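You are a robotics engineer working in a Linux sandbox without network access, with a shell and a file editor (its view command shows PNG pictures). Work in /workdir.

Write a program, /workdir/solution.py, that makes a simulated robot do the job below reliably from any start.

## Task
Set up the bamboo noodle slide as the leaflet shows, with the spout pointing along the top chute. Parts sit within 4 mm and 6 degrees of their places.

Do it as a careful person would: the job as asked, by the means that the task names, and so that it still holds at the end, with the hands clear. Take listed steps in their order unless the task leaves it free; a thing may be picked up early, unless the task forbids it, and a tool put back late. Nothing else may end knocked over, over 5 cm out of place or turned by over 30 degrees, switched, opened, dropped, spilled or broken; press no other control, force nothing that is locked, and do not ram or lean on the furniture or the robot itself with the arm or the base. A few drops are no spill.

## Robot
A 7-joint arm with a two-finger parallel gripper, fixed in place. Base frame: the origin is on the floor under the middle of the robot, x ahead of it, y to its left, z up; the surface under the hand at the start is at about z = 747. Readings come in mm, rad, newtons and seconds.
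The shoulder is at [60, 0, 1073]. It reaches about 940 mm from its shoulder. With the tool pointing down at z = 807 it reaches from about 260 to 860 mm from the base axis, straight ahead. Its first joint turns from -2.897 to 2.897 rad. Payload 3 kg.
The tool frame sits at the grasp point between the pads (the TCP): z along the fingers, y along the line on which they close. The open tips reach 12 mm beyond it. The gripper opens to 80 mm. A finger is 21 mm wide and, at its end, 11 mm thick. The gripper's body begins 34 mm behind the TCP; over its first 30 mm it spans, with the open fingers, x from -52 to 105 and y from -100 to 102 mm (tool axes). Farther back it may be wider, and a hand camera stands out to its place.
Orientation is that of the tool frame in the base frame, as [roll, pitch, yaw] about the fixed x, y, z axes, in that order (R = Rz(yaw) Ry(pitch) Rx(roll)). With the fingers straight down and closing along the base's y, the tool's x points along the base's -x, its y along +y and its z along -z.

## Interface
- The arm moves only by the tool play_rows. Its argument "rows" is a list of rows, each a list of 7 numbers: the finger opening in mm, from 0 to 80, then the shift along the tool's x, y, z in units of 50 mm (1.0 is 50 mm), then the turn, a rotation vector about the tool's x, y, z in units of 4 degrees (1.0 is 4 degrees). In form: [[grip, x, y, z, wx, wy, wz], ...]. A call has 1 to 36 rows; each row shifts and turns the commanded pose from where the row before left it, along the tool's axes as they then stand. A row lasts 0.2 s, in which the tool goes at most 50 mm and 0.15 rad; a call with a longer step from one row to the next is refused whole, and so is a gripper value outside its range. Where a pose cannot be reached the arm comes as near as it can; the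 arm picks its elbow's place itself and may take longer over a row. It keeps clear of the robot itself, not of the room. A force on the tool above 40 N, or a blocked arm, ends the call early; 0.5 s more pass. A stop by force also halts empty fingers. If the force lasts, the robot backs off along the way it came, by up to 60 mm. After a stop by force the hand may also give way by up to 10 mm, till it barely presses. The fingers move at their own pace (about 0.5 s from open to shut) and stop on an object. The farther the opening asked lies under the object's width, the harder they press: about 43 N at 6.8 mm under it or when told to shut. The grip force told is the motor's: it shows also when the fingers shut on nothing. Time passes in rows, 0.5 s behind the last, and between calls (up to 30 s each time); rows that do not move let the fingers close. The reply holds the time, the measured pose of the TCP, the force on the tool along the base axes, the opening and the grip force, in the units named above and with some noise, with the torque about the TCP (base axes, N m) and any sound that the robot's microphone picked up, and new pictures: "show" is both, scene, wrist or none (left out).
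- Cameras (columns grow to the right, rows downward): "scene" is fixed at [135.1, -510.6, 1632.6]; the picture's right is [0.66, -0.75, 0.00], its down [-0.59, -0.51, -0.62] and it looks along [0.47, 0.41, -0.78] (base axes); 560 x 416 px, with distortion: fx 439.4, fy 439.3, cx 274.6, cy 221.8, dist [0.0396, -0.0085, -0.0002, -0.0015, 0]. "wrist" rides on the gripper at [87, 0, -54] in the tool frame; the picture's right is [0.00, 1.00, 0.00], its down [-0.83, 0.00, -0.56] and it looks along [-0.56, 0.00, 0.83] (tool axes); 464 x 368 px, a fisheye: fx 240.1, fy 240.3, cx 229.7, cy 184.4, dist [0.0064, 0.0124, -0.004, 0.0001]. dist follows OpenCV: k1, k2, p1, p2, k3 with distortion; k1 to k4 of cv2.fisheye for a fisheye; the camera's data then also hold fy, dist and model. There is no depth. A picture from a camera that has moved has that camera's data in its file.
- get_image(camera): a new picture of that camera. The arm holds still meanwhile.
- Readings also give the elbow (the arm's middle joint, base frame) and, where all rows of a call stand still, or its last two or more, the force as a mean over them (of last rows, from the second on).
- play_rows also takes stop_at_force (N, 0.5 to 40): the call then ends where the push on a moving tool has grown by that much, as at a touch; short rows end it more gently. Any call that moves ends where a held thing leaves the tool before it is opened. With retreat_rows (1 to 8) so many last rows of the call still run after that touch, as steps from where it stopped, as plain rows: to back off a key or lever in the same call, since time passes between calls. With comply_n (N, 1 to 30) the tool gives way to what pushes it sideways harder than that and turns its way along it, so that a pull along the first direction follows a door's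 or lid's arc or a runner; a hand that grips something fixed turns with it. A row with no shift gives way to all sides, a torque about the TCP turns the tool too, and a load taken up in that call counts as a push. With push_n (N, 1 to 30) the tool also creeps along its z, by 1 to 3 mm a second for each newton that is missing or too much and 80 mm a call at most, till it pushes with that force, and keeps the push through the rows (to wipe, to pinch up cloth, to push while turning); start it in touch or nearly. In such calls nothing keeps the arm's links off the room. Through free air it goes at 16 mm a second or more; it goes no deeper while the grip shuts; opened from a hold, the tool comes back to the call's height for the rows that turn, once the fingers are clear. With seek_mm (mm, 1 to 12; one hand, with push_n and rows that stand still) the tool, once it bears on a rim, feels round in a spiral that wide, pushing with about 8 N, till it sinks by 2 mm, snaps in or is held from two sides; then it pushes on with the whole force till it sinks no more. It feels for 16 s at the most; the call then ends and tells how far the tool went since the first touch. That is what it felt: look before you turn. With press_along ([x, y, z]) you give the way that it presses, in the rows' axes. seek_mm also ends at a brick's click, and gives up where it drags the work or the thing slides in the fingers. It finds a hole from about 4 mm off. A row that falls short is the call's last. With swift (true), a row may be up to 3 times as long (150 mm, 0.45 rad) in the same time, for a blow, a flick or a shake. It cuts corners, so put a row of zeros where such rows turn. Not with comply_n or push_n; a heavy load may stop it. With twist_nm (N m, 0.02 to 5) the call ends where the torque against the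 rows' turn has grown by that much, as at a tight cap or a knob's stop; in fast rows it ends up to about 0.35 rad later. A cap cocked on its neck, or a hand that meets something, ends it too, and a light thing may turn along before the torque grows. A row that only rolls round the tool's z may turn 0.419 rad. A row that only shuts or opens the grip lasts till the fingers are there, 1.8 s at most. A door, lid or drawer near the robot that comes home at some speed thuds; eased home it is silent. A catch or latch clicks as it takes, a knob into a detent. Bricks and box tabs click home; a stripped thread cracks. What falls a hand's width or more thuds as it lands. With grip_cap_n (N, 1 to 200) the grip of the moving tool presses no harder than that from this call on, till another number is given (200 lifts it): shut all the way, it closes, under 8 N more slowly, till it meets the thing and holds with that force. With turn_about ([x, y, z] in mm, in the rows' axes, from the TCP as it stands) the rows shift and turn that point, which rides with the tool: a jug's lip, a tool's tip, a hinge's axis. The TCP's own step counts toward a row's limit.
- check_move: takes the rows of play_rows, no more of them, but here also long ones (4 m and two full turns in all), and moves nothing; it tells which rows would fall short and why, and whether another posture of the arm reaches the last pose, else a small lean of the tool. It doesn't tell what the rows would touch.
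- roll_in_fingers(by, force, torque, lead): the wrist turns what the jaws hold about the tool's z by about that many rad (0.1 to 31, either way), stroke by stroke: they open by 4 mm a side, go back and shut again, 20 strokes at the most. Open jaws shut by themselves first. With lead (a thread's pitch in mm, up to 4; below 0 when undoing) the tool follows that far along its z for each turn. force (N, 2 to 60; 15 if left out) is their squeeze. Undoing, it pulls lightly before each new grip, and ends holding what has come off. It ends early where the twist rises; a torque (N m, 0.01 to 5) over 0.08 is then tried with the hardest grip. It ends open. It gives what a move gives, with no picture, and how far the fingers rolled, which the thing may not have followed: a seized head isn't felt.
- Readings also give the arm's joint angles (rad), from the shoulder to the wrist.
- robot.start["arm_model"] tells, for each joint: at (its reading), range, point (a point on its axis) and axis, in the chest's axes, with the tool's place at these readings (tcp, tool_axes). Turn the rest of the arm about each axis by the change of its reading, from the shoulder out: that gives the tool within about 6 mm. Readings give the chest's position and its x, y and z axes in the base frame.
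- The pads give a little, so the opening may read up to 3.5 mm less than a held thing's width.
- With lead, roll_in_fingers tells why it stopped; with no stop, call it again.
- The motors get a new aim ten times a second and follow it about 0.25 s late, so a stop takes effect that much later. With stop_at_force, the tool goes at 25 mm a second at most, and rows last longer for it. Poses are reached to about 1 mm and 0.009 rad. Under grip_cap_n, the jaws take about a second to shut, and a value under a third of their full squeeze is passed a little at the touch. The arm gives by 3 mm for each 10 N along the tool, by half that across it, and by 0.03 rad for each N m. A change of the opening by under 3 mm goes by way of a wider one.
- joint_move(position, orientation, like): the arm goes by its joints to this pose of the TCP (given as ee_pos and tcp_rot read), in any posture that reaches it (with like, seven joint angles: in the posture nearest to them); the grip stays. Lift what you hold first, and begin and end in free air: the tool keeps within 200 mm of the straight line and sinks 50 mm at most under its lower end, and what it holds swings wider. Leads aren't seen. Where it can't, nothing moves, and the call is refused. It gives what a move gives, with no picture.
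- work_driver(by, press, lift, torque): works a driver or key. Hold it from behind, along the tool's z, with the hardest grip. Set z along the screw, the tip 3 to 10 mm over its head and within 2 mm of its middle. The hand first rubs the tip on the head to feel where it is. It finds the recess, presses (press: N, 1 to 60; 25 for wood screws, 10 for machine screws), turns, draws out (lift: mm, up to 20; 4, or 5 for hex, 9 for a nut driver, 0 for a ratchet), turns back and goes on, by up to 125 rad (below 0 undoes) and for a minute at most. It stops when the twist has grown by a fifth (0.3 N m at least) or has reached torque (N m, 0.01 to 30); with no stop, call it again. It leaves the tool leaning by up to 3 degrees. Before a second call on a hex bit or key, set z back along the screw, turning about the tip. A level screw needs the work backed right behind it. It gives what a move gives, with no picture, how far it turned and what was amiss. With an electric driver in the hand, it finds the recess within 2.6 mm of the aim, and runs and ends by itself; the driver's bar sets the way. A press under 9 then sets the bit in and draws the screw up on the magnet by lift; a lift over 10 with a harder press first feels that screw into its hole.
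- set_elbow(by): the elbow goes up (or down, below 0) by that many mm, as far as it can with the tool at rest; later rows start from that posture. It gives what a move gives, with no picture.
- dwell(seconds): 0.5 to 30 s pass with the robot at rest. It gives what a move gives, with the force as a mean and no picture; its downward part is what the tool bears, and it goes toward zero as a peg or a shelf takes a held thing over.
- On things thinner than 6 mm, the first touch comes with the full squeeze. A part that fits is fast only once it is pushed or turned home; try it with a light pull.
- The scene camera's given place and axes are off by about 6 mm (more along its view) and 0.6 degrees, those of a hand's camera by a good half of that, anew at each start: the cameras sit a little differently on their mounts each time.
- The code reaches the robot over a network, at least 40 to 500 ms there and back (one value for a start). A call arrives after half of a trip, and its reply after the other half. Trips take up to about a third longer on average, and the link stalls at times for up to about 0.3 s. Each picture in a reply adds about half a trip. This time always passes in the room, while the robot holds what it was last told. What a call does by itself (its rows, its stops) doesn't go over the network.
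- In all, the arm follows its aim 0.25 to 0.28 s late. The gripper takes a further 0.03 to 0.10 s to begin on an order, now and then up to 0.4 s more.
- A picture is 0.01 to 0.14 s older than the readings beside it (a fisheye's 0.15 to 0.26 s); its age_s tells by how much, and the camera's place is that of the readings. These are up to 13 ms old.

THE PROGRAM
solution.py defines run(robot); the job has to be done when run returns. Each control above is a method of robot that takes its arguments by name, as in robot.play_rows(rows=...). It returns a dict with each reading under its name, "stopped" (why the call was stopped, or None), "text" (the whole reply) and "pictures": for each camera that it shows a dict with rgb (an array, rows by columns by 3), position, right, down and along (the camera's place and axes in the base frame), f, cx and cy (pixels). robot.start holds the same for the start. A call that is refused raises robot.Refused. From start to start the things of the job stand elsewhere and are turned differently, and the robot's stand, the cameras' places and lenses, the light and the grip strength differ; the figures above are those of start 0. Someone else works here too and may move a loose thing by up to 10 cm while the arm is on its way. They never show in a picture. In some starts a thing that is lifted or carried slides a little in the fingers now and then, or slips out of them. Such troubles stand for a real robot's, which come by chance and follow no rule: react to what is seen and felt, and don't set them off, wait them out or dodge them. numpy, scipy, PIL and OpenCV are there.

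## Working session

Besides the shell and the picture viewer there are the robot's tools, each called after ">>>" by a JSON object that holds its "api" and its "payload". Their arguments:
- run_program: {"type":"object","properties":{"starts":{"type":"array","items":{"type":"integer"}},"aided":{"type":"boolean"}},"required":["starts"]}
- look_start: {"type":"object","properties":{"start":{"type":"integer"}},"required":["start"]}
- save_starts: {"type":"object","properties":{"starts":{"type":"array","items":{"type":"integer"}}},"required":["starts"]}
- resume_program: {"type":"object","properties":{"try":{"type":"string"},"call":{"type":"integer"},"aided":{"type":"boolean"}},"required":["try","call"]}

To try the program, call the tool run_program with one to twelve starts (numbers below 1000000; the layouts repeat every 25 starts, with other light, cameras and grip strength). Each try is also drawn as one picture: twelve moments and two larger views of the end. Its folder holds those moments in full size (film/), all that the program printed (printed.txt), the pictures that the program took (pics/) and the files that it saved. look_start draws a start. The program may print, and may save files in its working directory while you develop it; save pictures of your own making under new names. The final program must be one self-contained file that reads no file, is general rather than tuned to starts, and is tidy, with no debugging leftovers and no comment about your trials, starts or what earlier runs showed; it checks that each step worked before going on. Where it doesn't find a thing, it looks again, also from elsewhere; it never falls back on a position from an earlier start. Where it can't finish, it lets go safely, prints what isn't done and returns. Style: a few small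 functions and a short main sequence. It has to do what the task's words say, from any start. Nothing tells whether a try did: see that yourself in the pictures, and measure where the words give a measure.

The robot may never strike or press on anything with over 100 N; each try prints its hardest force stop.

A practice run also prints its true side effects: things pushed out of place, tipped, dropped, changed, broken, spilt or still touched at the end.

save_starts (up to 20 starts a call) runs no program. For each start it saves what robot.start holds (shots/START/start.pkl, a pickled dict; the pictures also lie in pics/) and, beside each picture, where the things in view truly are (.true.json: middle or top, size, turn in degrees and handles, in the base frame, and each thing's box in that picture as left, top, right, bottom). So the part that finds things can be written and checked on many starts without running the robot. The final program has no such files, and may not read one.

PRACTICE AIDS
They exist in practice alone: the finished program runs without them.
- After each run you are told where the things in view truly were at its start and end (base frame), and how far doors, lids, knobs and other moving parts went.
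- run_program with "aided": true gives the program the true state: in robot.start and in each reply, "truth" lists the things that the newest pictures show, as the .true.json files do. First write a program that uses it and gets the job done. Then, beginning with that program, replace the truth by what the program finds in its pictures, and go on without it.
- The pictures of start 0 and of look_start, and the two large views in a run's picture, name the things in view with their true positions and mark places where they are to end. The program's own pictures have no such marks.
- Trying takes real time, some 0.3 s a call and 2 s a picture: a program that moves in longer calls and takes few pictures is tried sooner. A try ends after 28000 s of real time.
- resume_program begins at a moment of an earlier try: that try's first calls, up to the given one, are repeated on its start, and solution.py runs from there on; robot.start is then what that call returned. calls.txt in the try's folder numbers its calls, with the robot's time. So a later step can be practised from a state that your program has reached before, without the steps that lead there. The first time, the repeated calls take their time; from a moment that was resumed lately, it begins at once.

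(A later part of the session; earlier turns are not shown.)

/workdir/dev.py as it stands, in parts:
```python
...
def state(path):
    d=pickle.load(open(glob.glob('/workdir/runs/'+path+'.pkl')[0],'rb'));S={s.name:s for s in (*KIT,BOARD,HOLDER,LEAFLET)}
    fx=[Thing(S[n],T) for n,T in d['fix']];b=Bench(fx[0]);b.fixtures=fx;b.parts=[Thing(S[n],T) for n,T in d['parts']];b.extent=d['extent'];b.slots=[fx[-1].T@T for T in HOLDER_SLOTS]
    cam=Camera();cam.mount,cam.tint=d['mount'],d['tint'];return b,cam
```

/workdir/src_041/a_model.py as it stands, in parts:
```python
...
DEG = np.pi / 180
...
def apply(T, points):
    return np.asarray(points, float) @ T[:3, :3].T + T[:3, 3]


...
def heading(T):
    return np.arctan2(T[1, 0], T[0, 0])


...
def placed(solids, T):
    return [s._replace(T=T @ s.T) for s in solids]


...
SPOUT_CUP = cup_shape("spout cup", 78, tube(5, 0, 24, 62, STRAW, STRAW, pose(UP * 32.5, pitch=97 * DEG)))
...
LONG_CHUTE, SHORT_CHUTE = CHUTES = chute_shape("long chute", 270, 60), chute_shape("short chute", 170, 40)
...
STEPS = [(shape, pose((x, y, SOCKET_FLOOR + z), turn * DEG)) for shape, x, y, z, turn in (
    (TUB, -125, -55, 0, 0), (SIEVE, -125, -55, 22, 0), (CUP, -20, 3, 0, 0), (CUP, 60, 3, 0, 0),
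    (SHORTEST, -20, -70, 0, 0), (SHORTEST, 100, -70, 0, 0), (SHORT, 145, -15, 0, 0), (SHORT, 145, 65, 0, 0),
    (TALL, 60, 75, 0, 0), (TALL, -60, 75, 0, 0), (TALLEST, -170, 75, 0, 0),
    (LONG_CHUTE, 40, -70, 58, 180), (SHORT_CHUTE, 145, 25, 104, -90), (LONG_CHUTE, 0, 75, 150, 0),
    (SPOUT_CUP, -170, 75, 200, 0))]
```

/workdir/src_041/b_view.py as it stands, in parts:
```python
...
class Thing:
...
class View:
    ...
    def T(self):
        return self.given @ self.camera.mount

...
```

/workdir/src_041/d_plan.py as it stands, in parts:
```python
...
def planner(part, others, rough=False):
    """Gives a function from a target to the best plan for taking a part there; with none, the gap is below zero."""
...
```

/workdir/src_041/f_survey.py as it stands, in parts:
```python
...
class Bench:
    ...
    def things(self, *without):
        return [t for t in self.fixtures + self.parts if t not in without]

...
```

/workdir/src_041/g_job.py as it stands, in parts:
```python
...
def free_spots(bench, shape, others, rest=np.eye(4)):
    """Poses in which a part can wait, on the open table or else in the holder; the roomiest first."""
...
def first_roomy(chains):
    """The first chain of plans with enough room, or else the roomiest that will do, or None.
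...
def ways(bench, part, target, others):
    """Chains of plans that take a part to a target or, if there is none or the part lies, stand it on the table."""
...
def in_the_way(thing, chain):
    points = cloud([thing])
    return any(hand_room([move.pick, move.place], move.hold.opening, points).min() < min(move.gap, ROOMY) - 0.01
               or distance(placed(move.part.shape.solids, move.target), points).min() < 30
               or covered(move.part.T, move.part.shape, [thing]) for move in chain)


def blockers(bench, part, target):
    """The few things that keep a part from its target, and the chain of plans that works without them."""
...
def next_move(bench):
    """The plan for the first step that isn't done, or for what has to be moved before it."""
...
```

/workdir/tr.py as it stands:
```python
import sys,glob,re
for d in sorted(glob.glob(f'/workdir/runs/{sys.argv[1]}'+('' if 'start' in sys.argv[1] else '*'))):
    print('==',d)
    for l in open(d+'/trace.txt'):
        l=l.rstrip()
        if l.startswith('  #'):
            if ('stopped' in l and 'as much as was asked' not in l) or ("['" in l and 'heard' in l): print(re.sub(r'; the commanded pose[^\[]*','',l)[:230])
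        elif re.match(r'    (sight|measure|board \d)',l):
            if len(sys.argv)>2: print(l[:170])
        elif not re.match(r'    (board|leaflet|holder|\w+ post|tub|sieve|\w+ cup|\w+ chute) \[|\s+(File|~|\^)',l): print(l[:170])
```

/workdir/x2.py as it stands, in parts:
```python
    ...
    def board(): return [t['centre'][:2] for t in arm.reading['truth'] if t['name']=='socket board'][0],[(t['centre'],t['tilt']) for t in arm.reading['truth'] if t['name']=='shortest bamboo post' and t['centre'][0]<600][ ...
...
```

```bash
cd /workdir && python tr.py 042_start142 | tail -60; ls runs/042_start142 | head -40; cat t83.py
```

```text
== /workdir/runs/042_start142
SURVEY mount [ 2.1  4.7  5.5 -0.  -0.1 -0. ] [-0.1 -0.2] est-true [-1.4  0.5 -0.7] tilt 0.0/0 yaw 0.1
CARRY #22 tub [290 -32   0] to [-125  -55    8] gap 30 pick [-4. -0.] place [6. 0.] cost 0.0
    insert True [-0.4  0.6 -0. ]
CARRY #37 sieve [312 104   0] to [-125  -55   30] gap 24 pick [ 1. -0.] place [ 6. -0.] cost 0.0
    insert True [ 1.  -0.3  0.3]
CARRY #51 dipping cup [ 323 -137    0] to [-20   3   8] gap 19 pick [-3. -0.] place [-28.  -0.] cost 0.0
    insert True [-0.3  0.5  0.3]
CARRY #66 dipping cup [508  25   0] to [60  3  8] gap 22 pick [ 4. -0.] place [29. -0.] cost 0.0
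    insert True [ 0.2  0.9 -0.4]
CARRY #80 shortest post [-307  235    0] to [-20 -70   8] gap 8 pick [176. -40.] place [-100.  -40.] cost 9.8
    insert True [0.6 0.7 0.3]
CARRY #96 tall post [ 68 192   4] to [360 -40   0] gap 30 pick [29. 12.] place [ 0. 12.] cost 0.6
    insert True [ 0.6  0.2 -0.5]
CARRY #109 short post [ 14 197   4] to [480 -80   0] gap 12 pick [25. 24.] place [130.  24.] cost 2.5
    insert True [ 0.8 -1.  -0.5]
CARRY #122 shortest post [ 36 257   0] to [100 -70   8] gap 16 pick [57. 24.] place [113.  24.] cost 2.5
    insert True [-0.5  0.8 -0.4]
CARRY #137 short post [179 179   4] to [145 -15   8] gap 30 pick [-3. -0.] place [-3. -0.] cost 0.0
    insert True [ 0.5  0.5 -0.6]
CARRY #150 short post [479 -79   0] to [145  65   8] gap 18 pick [-20.  -0.] place [-14.  -0.] cost 0.0
    insert True [ 1.  -0.3 -0.5]
CARRY #163 tall post [359 -40   0] to [60 75  8] gap 30 pick [-0. -0.] place [-1. -0.] cost 0.0
    insert True [ 0.7  0.3 -0.8]
CARRY #176 tall post [-154  217    4] to [-60  75   8] gap 15 pick [43. 24.] place [-21.  24.] cost 2.5
    insert True [ 1.2 -0.   0.4]
CARRY #189 tallest post [-42 204   4] to [-170   75    8] gap 30 pick [ 2. 12.] place [ 1. 12.] cost 0.6
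DROP tallest post 8 of 8 foot height 91
MISHAP dropped on purpose (last fit 0.66/222)
FIND #206 tallest post found [-170   75    8] est-true [-0.7  0.  -0. ] tilt 0.0/0
CARRY #206 long chute [-467  142    0] to [ 40 -70  66] gap 12 pick [-36.  24.] place [93. 24.] cost 9.1
    insert True [0.1 0.1 0.2]
CARRY #222 short chute [-371   52    0] to [145  25 112] gap 30 pick [-39.  -0.] place [ 6. -0.] cost 0.0
    insert True [ 0.2 -0.5 -0.2]
CARRY #236 long chute [-272   43    0] to [  0  75 158] gap 16 pick [147. -24.] place [ 84. -24.] cost 12.5
    insert True [ 0.7  0.4 -0.6]
CARRY #252 spout cup [446 138   0] to [-170   75  208] gap 30 pick [ 2. 12.] place [-9. 12.] cost 0.6
DROP spout cup 21 of 26 foot height 237
  #260 n1  [ 748.   186.3 1051. ] F [-0.2 -0.2  0.2] w 55.0   ['heard: thud']
MISHAP dropped on purpose (last fit 0.76/220)
FIND #269 spout cup found [-28 185  41] est-true [-0.4 -0.2 -1.2] tilt 88.8/90 yaw 0.7
CARRY #269 long chute [  0  75 158] to [-400    0    0] gap 30 pick [84. -0.] place [45. -0.] cost 0.0
    insert True [ 0.6  0.  -1. ]
CARRY #285 short chute [145  25 112] to [440  80   0] gap 30 pick [ 6. -0.] place [180.  -0.] cost 0.0
    insert True [-0.4  0.3 -0.9]
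calls.txt
film
film.png
lines.pkl
log.pkl
pics
printed.txt
solution.py
state109.pkl
state122.pkl
state137.pkl
state150.pkl
state163.pkl
state176.pkl
state189.pkl
state200.pkl
state206.pkl
state22.pkl
state222.pkl
state236.pkl
state252.pkl
state263.pkl
state269.pkl
state285.pkl
state299.pkl
state37.pkl
state51.pkl
state66.pkl
state80.pkl
state96.pkl
trace.txt
from t18 import *
STEPS[:]=[STEPS[10],STEPS[14]]
for a in sys.argv[1:]:
    b,cam=state(a);part=[t for t in b.parts if t.shape is SPOUT_CUP][0]
    print(a,(inv(b.board.T)@part.T).round(2))
    for t in b.things(part):
        d=distance(t.solids(),part.points()).min()
        if d<60: print('  near',t.shape.name,round(d,1),apply(inv(b.board.T),t.T[:3,3]).round())
    for name,others in (('none',[]),('fixtures',b.fixtures),('all',b.things(part))):
        every=list(usable_holds(part,True));pick=stands(part.T,part.shape,every,others or [b.board])
        g=[pick(i).gap for i in range(len(every))];print(name,len(every),sorted(np.round(g,1))[::-1][:12])
    t=time.time();print('blockers',[(x.shape.name) for x in blockers(b,part,b.board.T@STEPS[1][1])[0]],time.time()-t)
    ch=first_roomy(ways(b,part,b.board.T@STEPS[1][1],list(b.fixtures)));print(ch and [(m.gap,apply(inv(b.board.T),m.target[:3,3]).round()) for m in ch])
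```

```bash
cd /workdir && cat src/d_plan.py
```

```text
# ---------------------------------------------------------------- where the hand can go

SHOULDER = np.array([60.0, 0.0, 1073.0])
UPPER_ARM, FOREARM, WRIST_BEHIND, WRIST_ASIDE = 326.6, 392.8, 214.0, 88.0
WRIST_AND_FOREARM = [tube(66, 0, -140, 65, T=pose(roll=90 * DEG)), box((-300, -70, -66), (0, 140, 66))]
DOWNWARD = np.diag([-1.0, 1, -1, 1])
AMPLE, OVER_LOW_THINGS = 30.0, TABLE_Z + 92


def hand_pose(at, yaw=0.0, lean=0.0, roll=0.0):
    """Fingers down and leaning towards the yaw's direction, with the camera on the opposite side."""
    return pose(at, yaw, -lean, roll) @ DOWNWARD


Posture = namedtuple("Posture", "stretch swivel roll wrist")


def posture(Ts):
    """For tool poses, with the elbow up: the arm's stretch, the forearm's swivel, the hand's roll, the wrist's pose."""
    x, y, z, tcp = np.moveaxis(np.asarray(Ts)[..., :3, :], -1, 0)
    wrist = behind = tcp - WRIST_BEHIND * z - SHOULDER
    for _ in range(4):
        stretch = norm(wrist, axis=-1, keepdims=True)
        bend = np.arccos(np.minimum(1, (stretch ** 2 + FOREARM ** 2 - UPPER_ARM ** 2) / (2 * stretch * FOREARM)))
        rise, ahead = np.arcsin(wrist[..., 2:] / stretch) - bend, unit(wrist * [1, 1, 0])
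        forearm, above = np.cos(rise) * ahead + np.sin(rise) * UP, np.cos(rise) * UP - np.sin(rise) * ahead
        out = unit(forearm - dot(forearm, z)[..., None] * z)
        wrist = behind - WRIST_ASIDE * out
    left, frames = np.cross(out, z), np.array(Ts)
    frames[..., :3, :] = np.stack([forearm, left, np.cross(forearm, left), wrist + SHOULDER], -1)
    roll = wrap(np.arctan2(dot(out, y), -dot(out, x)) + 45 * DEG) - 45 * DEG
    return Posture(norm(wrist, axis=-1), angle_between(frames[..., :3, 2], above), roll, frames)


def ease(Ts):
    """Room left to the arm's nearest limit, in degrees or the like."""
    stretch, swivel, roll, wrist = posture(Ts)
    bend = angle_between(wrist[..., :3, 0], np.asarray(Ts)[..., :3, 2])
    limits = (719 - stretch) * 1.5, stretch - 250, 75 - swivel / DEG, 158 - abs(roll / DEG + 45), 2 * bend / DEG
    return np.min(limits, axis=0)


def corners_of(solids):
    return np.vstack([apply(s.T, list(product(*zip(s.lo, s.hi)))) for s in solids])


def over_table(points, Ts):
    """For each pose, the height over the table of the lowest of the points that ride with it."""
    return (Ts[:, 2, :3] @ points.T).min(axis=1) + Ts[:, 2, 3] - TABLE_Z


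def room(solids, points, Ts):
    """For each tool pose, the gap from solids that ride with the tool to the table and a cloud of points."""
    corners = corners_of(solids)
    lo, hi, near = corners.min(axis=0)[:, None] - AMPLE, corners.max(axis=0)[:, None] + AMPLE, []
    for T in Ts:
        p = T[:3, :3].T @ (points - T[:3, 3]).T
        near.append(p.T[((p > lo) & (p < hi)).all(axis=0)])
    gaps = np.split(distance(solids, np.vstack(near)), np.cumsum([len(p) for p in near])[:-1])
    return np.minimum([d.min(initial=AMPLE) for d in gaps], over_table(corners, np.array(Ts)))


def forearm_room(Ts, points):
    return room(WRIST_AND_FOREARM, points[points[:, 2] > OVER_LOW_THINGS - 20], posture(Ts).wrist)


def hand_room(Ts, opening, points):
    """The fingers, which the camera sees, may pass closer than the hand; the forearm needs more room."""
    gaps = 3 * room(fingers(opening), points, Ts) + 2, room(HAND, points, Ts), forearm_room(Ts, points)
    return np.min(gaps, axis=0)


def shadows(things):
    """Points under the parts that stand on posts: nothing can be reached there from above."""
    raised = [t.points()[::3] for t in things if t.T[2, 3] > TABLE_Z + 50 and not lies(t)]
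    return np.vstack([np.zeros((0, 3))] + [p - UP * down for p in raised for down in range(25, 200, 25)])


def cloud(things):
    points = np.vstack([t.points() for t in things] + [shadows(things)])
    return points[points[:, 2] > TABLE_Z - 5]


def polar(T):
    """Distance, bearing, height, and the hand's three angles with its turn counted as the wrist does."""
    x, y, z = T[:3, 3]
    roll, pitch, yaw = Rotation.from_matrix((T @ DOWNWARD)[:3, :3]).as_euler("xyz")
    bearing, wrist = np.arctan2(y, x), posture(T).roll
    return np.array([np.hypot(x, y), bearing, z, wrap(yaw - bearing + wrist) - wrist, -pitch, roll])


def from_polar(c):
    return hand_pose((c[0] * np.cos(c[1]), c[0] * np.sin(c[1]), c[2]), c[1] + c[3], c[4], c[5])


def sweep(stops, step=35.0):
    """Poses through polar places, each within one row of the last."""
    poses = []
    for a, b in zip(stops, stops[1:]):
        d = b - a
        n = int(max(norm([d[0], d[1] * max(a[0], b[0]), d[2]]) / step, (abs(d[1] + d[3]) + norm(d[4:])) / 0.13)) + 1
        poses += [from_polar(a + d * (i + 1) / n) for i in range(n)]
    return poses


def raised(c, height):
    """A polar place lifted to a height, or as near to it as the arm gets."""
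    places = [np.r_[c[:2], z, c[3:]] for z in np.linspace(c[2], max(height, c[2]), 12)]
    return places[int(np.cumprod(ease([from_polar(p) for p in places[1:]]) > 6).sum())]


def margin(extent, points):
    """How far inside the table's outline the outermost of the points lies."""
    return min(cv2.pointPolygonTest(extent, p, True) for p in points[:, :2].tolist())


def swings_out(extent, load, poses):
    """By how much a way takes a load nearer to the table's edge than is safe, or than its ends are."""
    spots = np.array([apply(T, load.middle()) for T in poses])
    return max(0, min(margin(extent, spots[[0, -1]]) - 10, 120) - margin(extent, spots))


def route(start, goal, solids, points, load=None, extent=None):
    """A way up and across to above the goal that keeps the solids clear and a load over the table."""
    a, b, ways = polar(start), polar(goal), []
    hang = max(T[2, 3] - apply(T, corners_of(solids))[:, 2].min() for T in (start, goal))
    lowest = max(min(a[2], b[2]), OVER_LOW_THINGS + hang)
    for height, drawn_in in product(np.arange(lowest, 1300, 25), (None, 740, 670, 600)):
        stops = [raised(c, height) for c in (a, b)]
        if drawn_in:
            stops[1:1] = [np.r_[min(c[0], drawn_in), c[1], max(height, c[2]), c[3], 0, 0] for c in stops]
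        across = sweep(stops, 15)
        gap = ease(across).min() > 3 and min(room(solids, points, across).min(), forearm_room(across, points).min())
        if gap > 5:
            ways.append((min(gap, 22) - (swings_out(extent, load, across) / 5 if load else 0), [a, *stops]))
            if ways[-1][0] == 22:
                break
    return sweep(max(ways, key=lambda way: way[0])[1]) if ways else None


# A hold is the tool's pose in a part's frame, with the jaws' opening on the way in and the part's width.
Hold = namedtuple("Hold", "T opening width cost")
Stand = namedtuple("Stand", "merit gap tool")
NO_STAND = Stand(-np.inf, -99, None)
Plan = namedtuple("Plan", "part target hold pick place gap")
LEANS = np.array([0, 12, -12, 24, -24, 33, -33, 40, -40, 47, -47]) * DEG
RIGHTING_LEANS = np.array([36, 40, 44, 48, 54]) * DEG
CROSSWISE_LEANS = np.array([0, 14, -14, 26, -26, 38, -38]) * DEG
# Where a chute's foot can be pinched clear of the trough (y, z), and the hand's slant from above (degrees).
FOOT_PINCHES = [(24, 18.5, 49.5), (21, 11, 66), (20, 10, 78), (19, 9, 90), (19, 8, 105),
                (20, 7, 128), (20, 7, 136), (19, 6, 144), (12, 5, 162), (5, 5, 180)]
FREE_SPINS = np.arange(0, 360, 10) * DEG
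SPUN = np.array([pose(yaw=yaw) for yaw in FREE_SPINS])
IN_SIGHT = 90.0  # how far behind the fingers the camera sees a held chute's end


def feet_of(chute):
    return [(block.lo[0] + block.hi[0]) / 2 for block in chute.solids[-2:]]


def chute_grips(shape, rough):
    """Across the trough or, deeper, across a foot: caught by a foot's corner alone, a chute swings.

    Rough grips, far out or tilted sideways, only do to set it down.
    """
    end, feet = shape.points[:, 0].max(), max(feet_of(shape))
    ways = [(x, 0, 3, 48) for x in (0, -25, 25) if abs(x) < feet - 30]
    ways += [(x + off, 0, 8, 50) for x, off in product(feet_of(shape), (-6, 6))]
    if rough:
        ways += product((0, -feet - 30, feet + 30), np.array([0, 14, -14, 25, -25]) * DEG, [3], [48])
    return [(pose((x, 0, CHUTE_RIM - depth - x * CHUTE_SLOPE), yaw, roll=tilt) @ pose(-UP * 9 * abs(tilt)), width,
             abs(x) / 10 + 25 * abs(tilt) + 10 * (end + x * np.cos(yaw) > IN_SIGHT and not rough))
            for (x, tilt, depth, width), yaw in product(ways, (0, np.pi))]


def grips(shape, rough):
    """Where a standing part can be gripped, as (frame, width, cost); the jaws close along the frame's y."""
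    top = shape.height
    if shape in (TUB, SIEVE):
        return [(pose((0, 49.6, 46) if shape is TUB else (0, 54, 45), yaw), 5, 0) for yaw in (0, np.pi)]
    if shape in CHUTES:
        return chute_grips(shape, rough)
    if shape in POSTS:
        return [(pose(UP * (top - 25)), 26, 0), (pose(UP * (top - 17)), 26, 3)]
    yaws = FREE_SPINS[::2] if shape is SPOUT_CUP else [np.pi]
    return [(pose(UP * (top - 10), yaw), 48, 6 * (np.cos(yaw) > 0.4)) for yaw in yaws]


def foot_grips(shape):
    """Grips on a fallen chute: on a foot from all round, to roll it over, or across a foot, to fetch it."""
    for x, yaw in product(feet_of(shape), (0, np.pi)):
        for (y, z, slant), side in product(FOOT_PINCHES, (-1, 1)):
            frame = pose((x, side * y, z), roll=-side * slant * DEG) @ pose(yaw=yaw + 90 * DEG)
            yield (frame, 28, abs(slant - 90) / 20), 0
        to_rim = CHUTE_RIM - x * CHUTE_SLOPE
        across = [(pose((x, side * 19, to_rim / 2), roll=-side * 90 * DEG), to_rim) for side in (-1, 1)]
        for (frame, width), lean in product(across + [(pose((x, 0, 8), roll=np.pi), 50)], LEANS):
            yield (frame @ pose(yaw=yaw), width, 4), lean


def fallen_grips(shape):
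    """Grips on a fallen part with their leans: aslant at an end to right it; crosswise or end to end to fetch it."""
    if shape in CHUTES:
        return foot_grips(shape)
    top, width = shape.height, 2 * shape.solids[0].outer
    yaws = FREE_SPINS[::3] if shape is SPOUT_CUP else [0]
    if shape in POSTS:
        ends, off_axis = [pose(UP * (top - 22))], 6.5
    else:
        ends, off_axis = [pose(UP * (top - 10)), pose(UP * 10, pitch=np.pi)], 2
    ways = [(T @ pose(yaw=yaw) @ pose((-off_axis, 0, 0)), width, RIGHTING_LEANS, 0) for T, yaw in product(ends, yaws)]
    ways += [(pose(UP * z, yaw, -90 * DEG) @ pose(UP * 4, turn), width, CROSSWISE_LEANS, 4 + abs(z - top / 2) / 15)
             for z, turn, yaw in product(spaced(4, top - 12 * (shape in POSTS) - 4, 22), (0, np.pi), yaws)]
    ways += [(pose(UP * top / 2, roll=side * 90 * DEG) @ pose(UP * 6.5), top, [0], 12) for side in (-1, 1)]
    return [((T, span, cost), lean) for T, span, leans, cost in ways for lean in leans]


def can_roll(shape):
    return shape in (*POSTS, CUP, SPOUT_CUP)


def has_fallen(part):
    return lies(part) and part.shape not in (TUB, SIEVE)


@cache
def holds(shape, fallen, rough):
    """The ways to hold a part, but for turns that leave the part as it is."""
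    ways, found = fallen_grips(shape) if fallen else product(grips(shape, rough), LEANS), []
    for ((frame, width, cost), lean), (spare, extra) in product(ways, ((22, 0), (10, 3))):
        T = frame @ hand_pose((0, 0, 0), 0, lean)
        own = apply(inv(T), shape.points)
        touched = distance(HAND, own).min() <= 5 or fallen and distance(fingers(width + spare), own).min() < 1
        if width + spare <= 80 and not touched:
            found.append(Hold(T, width + spare, width, cost + extra + 14 * min(lean ** 2, 0.7)))
    return found


@cache
def hand_corners(opening):
    return corners_of(fingers(opening) + HAND)


def tools_for(T, shape, hold):
    """The tool poses for a hold on a part at T that point downward and stay above the table."""
    tools = T @ (SPUN[:1] if shape in TURN_MATTERS else SPUN) @ hold.T
    return tools[(tools[:, 2, 2] < -0.55) & (over_table(hand_corners(hold.opening), tools) > 0)]


def best_stand(T, shape, hold, points, lift):
    """The roomiest tool pose for a hold on a part at T; its merit is 0 at best."""
    tools = tools_for(T, shape, hold)
    slack = np.min([ease(shifted(tools, UP * up)) for up in (0, 40, lift)], axis=0) if len(tools) else np.zeros(0)
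    tools, slack = tools[slack > 14], slack[slack > 14]
    if not len(tools):
        return NO_STAND
    gaps = hand_room(tools, hold.opening, points)
    merits = -np.maximum(18 - gaps, 0) ** 2 / 12 - 8 * np.exp(-slack / 20) - 0.3 * abs(posture(tools).roll)
    best = merits.argmax()
    return Stand(merits[best], gaps[best], tools[best]) if gaps[best] > 0 else NO_STAND


def lift_height(T, others):
    """How far a part at T has to rise to pass over its neighbours."""
    points = cloud([t for t in others if t.shape is not LEAFLET])
    return max(60, points[norm(points[:, :2] - T[:2, 3], axis=1) < 130, 2].max(initial=0) + 15 - T[2, 3])


def covered(T, shape, others):
    return distance(placed(shape.solids, T), shadows(others)).min(initial=1) < -1


def stands(T, shape, every, others):
    """Gives a function from a hold's number to its best stand on a part at T."""
    if covered(T, shape, others):
        return lambda i: NO_STAND
    points, lift = cloud(others), lift_height(T, others)
    near = points[norm(points[:, :2] - T[:2, 3], axis=1) < 330 + (points[:, 2] - TABLE_Z)]
    return cache(lambda i: best_stand(T, shape, every[i], near, lift))


def usable_holds(part, rough):
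    """The holds that suit a part as it lies. One that has failed costs more, and after a second time it is out."""
    for hold in holds(part.shape, has_fallen(part), rough):
        failures = sum(np.allclose(hold.T, T) for T in part.failed_holds)
        if failures < 2 and len(tools_for(part.T, part.shape, hold)):
            yield hold._replace(cost=hold.cost + 4 * failures)


def planner(part, others, rough=False):
    """Gives a function from a target to the best plan for taking a part there; with none, the gap is below zero."""
    every = sorted(usable_holds(part, rough), key=lambda hold: hold.cost)
    pick = stands(part.T, part.shape, every, others)

    def plan(target):
        place, best, top = stands(target, part.shape, every, others), Plan(part, target, None, None, None, -99), -np.inf
        for i, hold in enumerate(every):
            if -hold.cost > top and len(tools_for(target, part.shape, hold)) and pick(i).merit - hold.cost > top:
                merit = pick(i).merit + place(i).merit - hold.cost
                if merit > top:
                    top, gap = merit, min(pick(i).gap, place(i).gap)
                    best = Plan(part, target, hold, pick(i).tool, place(i).tool, gap)
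        return best

    return plan
```

```bash
cd /workdir && tail -5 runs/042_start142/printed.txt; tail -12 runs/042_start142/trace.txt; cat dev.py | head -60; cat t18.py | head -40
```

```text
Trying again: dropped on purpose
Trying again: dropped on purpose
Stopped: no way to move the spout cup. Not set up: short chute, long chute, spout cup.
cpu 120
    measure 1.00/202 d [-0.1  0.3  0.   0.   0.   0. ] est-true [-0.8 -0.6 -0.6] tilt 0.2/0 yaw -0.3
    board 1.00/50 [ 0.  0.  0.  0.  0. -0.] est-true [-1.1  1.  -0.7] tilt 0.0/0 yaw 0.1
  #296 n3  [ 743.9 -287.2  823. ] F [-0.3  0.3 -1.4] w 46.4 pic158  
    measure 1.00/193 d [-0.2 -0.   0.   0.1  0.1 -0. ] est-true [-1.   0.2 -0.3] tilt 0.2/0 yaw 0.0
    board 1.00/43 [ 0.  0.  0.  0.  0. -0.] est-true [-1.1  1.  -0.7] tilt 0.0/0 yaw 0.1
  #297 n15 {'stop_at_force': 5, 'comply_n': 1.5} [ 743.9 -287.7  796.2] F [-1.4  0.1  0. ] w 46.4  stopped in row 15: the force on the tool changed by as much as was asked; the commanded pose now lies on the row's line, as far along as the tool got 
    insert True [-0.4  0.3 -0.9]
  #298 n1  [ 743.9 -287.7  796.2] F [-0.1 -0.6  0.1] w 70.4   
  #299 n7  [ 742.5 -287.8  850.2] F [-0.4 -0.1 -0.3] w 70.4 pic159  
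    board 1.01/54 [ 0.  0.  0.  0.  0. -0.] est-true [-1.1  1.  -0.7] tilt 0.0/0 yaw 0.1
    sight 1.02/215 est-true [-0.7  0.2 -0.7] tilt 0.0/0 yaw -0.0
  #300 n4  [ 743.5 -287.2  890.5] F [ 0.2 -0.8 -0.4] w 70.4   
import pickle,glob,sys,time,os
for f in sorted(glob.glob('/workdir/src/*.py')):
    exec(compile(open(f).read(),f,'exec'))
np.set_printoptions(precision=2,suppress=True,linewidth=170)
NAMES={'socket board':BOARD,'shortest bamboo post':SHORTEST,'short bamboo post':SHORT,'tall bamboo post':TALL,'tallest bamboo post':TALLEST,'long bamboo chute':LONG_CHUTE,'short bamboo chute':SHORT_CHUTE,'bamboo dipping cup':CUP,'bamboo spout cup':SPOUT_CUP,'small cedar tub':TUB,'woven noodle sieve':SIEVE}
def true_things(tr):
    return [Thing(NAMES[t['name']],pose((*t['centre'][:2],t['foot_top_z'][0]),t['yaw']*DEG)) for t in tr if t['name'] in NAMES]
def overlay(view,things,others=(),sc=3,crop=True,reach=2,size=None):
    im=cv2.resize(view.lens['rgb'][:,:,::-1],None,fx=sc,fy=sc,interpolation=cv2.INTER_CUBIC);U=[]
    for t in things:
        rows=visible_rows(t,view,[s for o in others if o is not t for s in o.solids()])
        if not len(rows): continue
        off,cl,fo=find_edges(view,rows,reach);uv=(view.project(rows[:,:3])+.5)*sc-.5;U.append(uv)
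        for u,o,c in zip(uv,off,cl):
            cv2.circle(im,tuple(np.round(u*4).astype(int)),4,(0,0,255) if c<.25 else (255,0,0) if abs(o)<1.2 else (255,0,255),-1,cv2.LINE_AA,2)
    if crop and U:
        U=np.vstack(U);lo=np.maximum(U.min(0)-25,0).astype(int);hi=(U.max(0)+25).astype(int);im=im[lo[1]:hi[1],lo[0]:hi[0]]
    im=im[::-1,::-1] if view.fisheye else im
    if size:
        k=min(size[0]/im.shape[1],size[1]/im.shape[0]);im=cv2.resize(im,None,fx=k,fy=k,interpolation=cv2.INTER_AREA)
        o=np.zeros((size[1],size[0],3),'u1');o[:im.shape[0],:im.shape[1]]=im[:size[1],:size[0]];im=o
    return np.ascontiguousarray(im)
def sheet(ims,nc,name='v/a.png'):
    ims=list(ims)
    while len(ims)%nc: ims.append(ims[0]*0)
    cv2.imwrite('/workdir/'+name,np.vstack([np.hstack(ims[i:i+nc]) for i in range(0,len(ims),nc)]))
LEAF={0:(347,235,-2),1:(307,307,14),2:(324,287,-10),3:(247,293,1),4:(308,272,3),5:(269,294,-1),6:(341,303,5),7:(317,234,5),9:(284,245,-5),14:(320,266,1),17:(383,250,1),24:(334,268,2)}
def fixed_truth(tr):
    TT=true_things(tr)
    for t in TT:
        if t.shape is SPOUT_CUP: t.T=t.T@pose((-19,0,0))
    return TT
def layout(s):
    import tl
    TT=fixed_truth(tl.things(s%25));b=[t for t in TT if t.shape is BOARD][0]
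    x,y,a=LEAF.get(s%25,(320,265,0))
    return b,[t for t in TT if t is not b],Thing(LEAFLET,b.T@pose((x,y,0),a*DEG))
def load(run):
    d=glob.glob(f'/workdir/runs/{run}*')[0];L=pickle.load(open(d+'/log.pkl','rb'))
    if not glob.glob(d+'/pics/*.png'):
        L=pickle.load(open(f'/workdir/keep/{os.path.basename(d)}.pkl','rb'))
        for _,_,r in L:
            for p in r['pictures'].values():
                if 'png' in p: p['rgb']=cv2.imdecode(p['png'],1)
        return L
    for cam in ('wrist','scene'):
        files=iter(sorted(glob.glob(f'{d}/pics/*_{cam}.png')))
        for _,_,r in L:
            if cam in r['pictures']: r['pictures'][cam]['rgb']=cv2.imread(next(files))[:,:,::-1].copy()
    return L
def state(path):
    d=pickle.load(open(glob.glob('/workdir/runs/'+path+'.pkl')[0],'rb'));S={s.name:s for s in (*KIT,BOARD,HOLDER,LEAFLET)}
    fx=[Thing(S[n],T) for n,T in d['fix']];b=Bench(fx[0]);b.fixtures=fx;b.parts=[Thing(S[n],T) for n,T in d['parts']];b.extent=d['extent'];b.slots=[fx[-1].T@T for T in HOLDER_SLOTS]
    cam=Camera();cam.mount,cam.tint=d['mount'],d['tint'];return b,cam
from dev import *
def bench_of(s):
    b,P,leaf=layout(s);bench=Bench(b);bench.parts=list(P)
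    bench.fixtures+=[leaf,holder_of([t for t in P if t.shape in POSTS[1:]])]
    bench.slots=[bench.fixtures[-1].T@T for T in HOLDER_SLOTS];y=min((-90,-45),key=lambda a:abs(a*DEG-heading(b.T)))*DEG
    bench.extent=cv2.convexHull(Thing(TABLE,pose(b.T[:3,3],y)@pose((0,195,0))).points()[:, :2].astype(np.float32));return bench
def dry(bench,steps=30,every=False):
    out=[];n=0
    try:
        for n in range(steps):
            placed=bench.placed()
            if None not in placed: break
            shape,spot=STEPS[placed.index(None)]
            move=next_move(bench);part,T=move.part,move.target
            r=route(shifted(move.pick,UP*30),shifted(move.place,UP*40),HAND+fingers(move.hold.width)+placed_(part.shape.solids,inv(move.hold.T)),cloud(bench.things(part)))
            final=np.allclose(T,bench.board.T@spot)
            c=np.degrees(polar(move.pick)[4:6]).round()
            if every or not final or move.gap<11 or r is None or abs(c[0])>30: out.append(('' if final else 'lay ' if T[2,2]<.7 else 'park ')+f"{part.shape.name.replace(' post','')}:{move.gap:.0f}/{c[0]:.0f}"+(f"/r{c[1]:.0f}" if c[1] else '')+(' NOROUTE' if r is None else ''))
            part.T=T;part.moves+=1
        else: out.append('...')
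    except Defeat as e: out.append('DEFEAT '+str(e))
    return out
placed_=placed
if __name__=='__main__':
  for s in map(int,sys.argv[1:]):
    t0=time.time();out=dry(bench_of(s));print(s,round(time.time()-t0),'s',' | '.join(out),flush=True)
```

View /workdir/runs/042_start142/film.png

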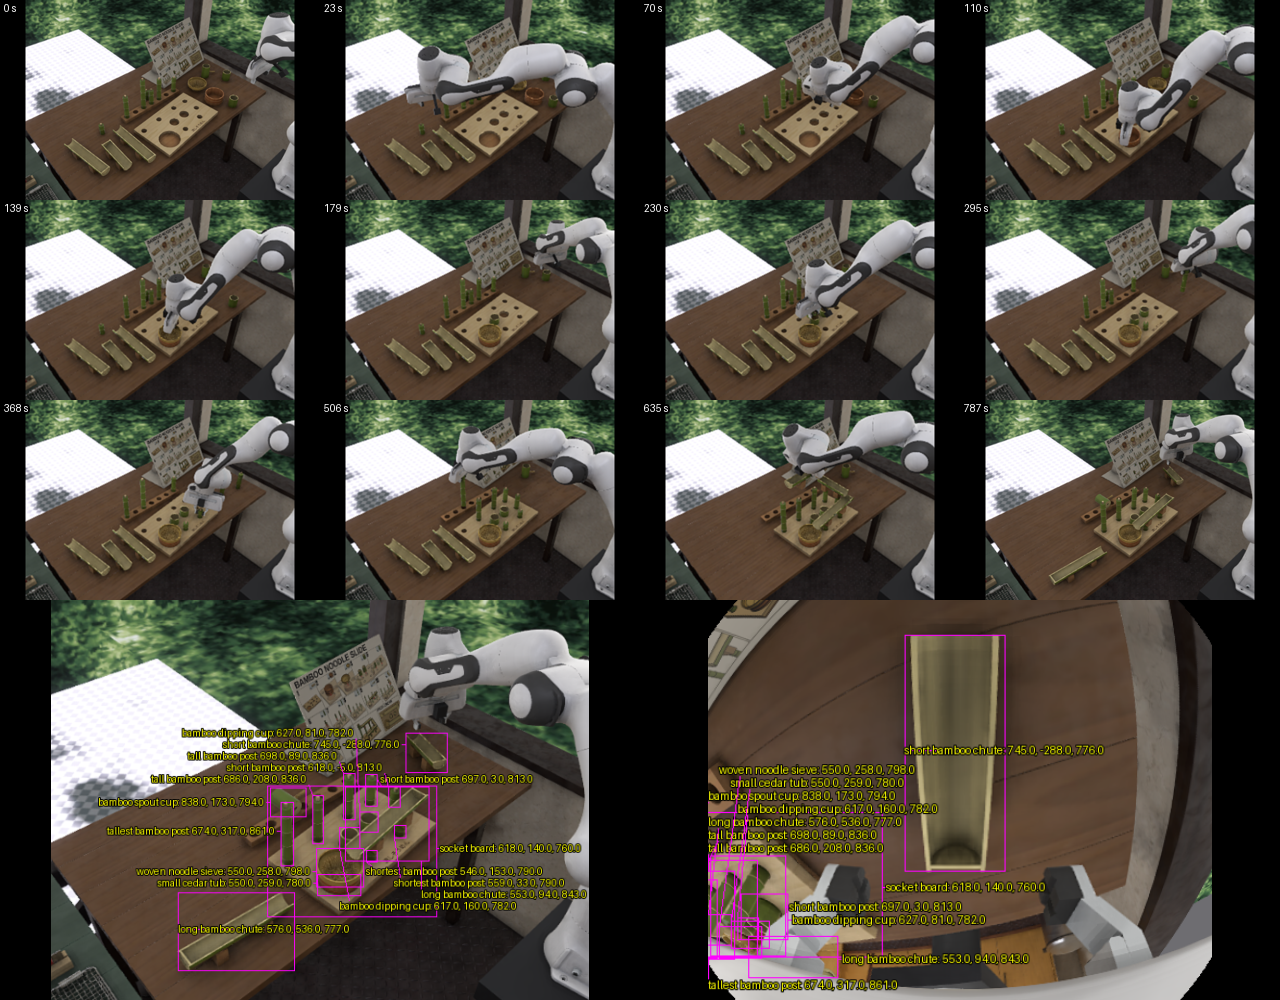

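```bash
cd /workdir && cat > t84.py <<'EOF'
from t18 import *
b,cam=state('042_start142/state285')
B=inv(b.board.T)
short=[t for t in b.parts if t.shape is SHORT_CHUTE][0]
t0=time.time();m=next_move(b);print(m.part.shape.name,apply(B,m.target[:3,3]).round(),time.time()-t0)
m.part.T=m.target;m.part.moves+=1
part=[t for t in b.parts if t.shape is SPOUT_CUP][0]
print([p and p.shape.name for p in b.placed()])
t0=time.time();found,chain=blockers(b,part,b.board.T@STEPS[-1][1]);print([x.shape.name for x in found],chain and [(round(m.gap,1),apply(B,m.target[:3,3]).round()) for m in chain],time.time()-t0)
for thing in found:
    others=b.things(thing);to=planner(thing,others,rough=True)
    for spot in free_spots(b,thing.shape,others):
        print(apply(B,spot[:3,3]).round(),round(heading(B@spot)/DEG),in_the_way(Thing(thing.shape,spot),chain),round(to(spot).gap,1))
EOF
timeout 500 python t84.py | head -90
```

```text
short chute [440.  80.   0.] 6.328139305114746
['tub', 'sieve', 'dipping cup', 'dipping cup', 'shortest post', 'shortest post', 'short post', 'short post', 'tall post', 'tall post', 'tallest post', 'long chute', None, None, None]
['long chute'] [(np.float64(14.6), array([339., -47.,  24.])), (np.float64(7.3), array([360., -80.,   0.]))] 3.365185499191284
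[ 400. -120.    0.] -168 True 30.0
[360. -80.   0.] 153 True 25.9
[400. -80.   0.] 14 True 25.9
[320. -40.   0.] -68 True 20.4
[400. -80.   0.] -31 True 29.9
[440. -80.   0.] -124 True 27.2
[320.   0.   0.] 114 True 21.2
[320.  80.   0.] 71 True 26.9
[320.  40.   0.] -110 True 22.3
[480. -40.   0.] 55 True 25.9
[320.  40.   0.] -65 True 30.0
[280.  80.   0.] 119 True 17.9
```

```bash
cd /workdir && cat >> t84.py <<'EOF'
print('---')
thing=found[0]
rest=[t for t in b.things(part) if t not in found]
for spot in free_spots(b,thing.shape,b.things(thing)):
    t0=time.time();ch=first_roomy(ways(b,part,b.board.T@STEPS[-1][1],rest+[Thing(thing.shape,spot)]))
    print(apply(B,spot[:3,3]).round(),round(heading(B@spot)/DEG),ch and [(round(m.gap,1),apply(B,m.target[:3,3]).round()) for m in ch],round(time.time()-t0,1),flush=True)
for t in b.parts: print(t.shape.name,apply(B,t.T[:3,3]).round(),round(heading(B@t.T)/DEG))
print(apply(B,np.c_[b.extent[:,0],np.full(len(b.extent),747)]).round())
EOF
timeout 400 python t84.py | sed -n '/---/,$p'
```

```text
---
[ 400. -120.    0.] -168 None 0.2
[360. -80.   0.] 153 None 0.2
[400. -80.   0.] 14 None 0.2
[320. -40.   0.] -68 None 0.2
[400. -80.   0.] -31 None 0.2
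[440. -80.   0.] -124 None 0.2
[320.   0.   0.] 114 None 0.2
[320.  80.   0.] 71 None 0.2
[320.  40.   0.] -110 None 0.2
[480. -40.   0.] 55 None 0.2
[320.  40.   0.] -65 None 0.2
[280.  80.   0.] 119 None 0.2
tallest post [-170.   75.    8.] 0
tall post [60. 75.  8.] -30
tall post [-60.  75.   8.] -70
short post [145. -15.   8.] 0
short post [145.  65.   8.] 100
tub [-125.  -55.    8.] 50
sieve [-125.  -55.   30.] 40
spout cup [-28. 185.  41.] -1
dipping cup [-20.   3.   8.] 10
dipping cup [60.  3.  8.] 60
long chute [-400.    0.    0.] -8
long chute [ 40. -70.  66.] 180
short chute [440.  80.   0.] 63
shortest post [-20. -70.   8.] 70
shortest post [100. -70.   8.] 50
[[ 644.  477.    0.]
 [ 369.  506.    0.]
 [-365.  584.    0.]
 [-549.  603.    0.]
 [-567.  429.    0.]
 [-595.  168.    0.]
 [-623.  -93.    0.]
 [ 479. -210.    0.]
 [ 571. -219.    0.]
 [ 571. -219.    0.]
 [ 580. -132.    0.]
 [ 626.  303.    0.]
 [ 644.  477.    0.]]
```

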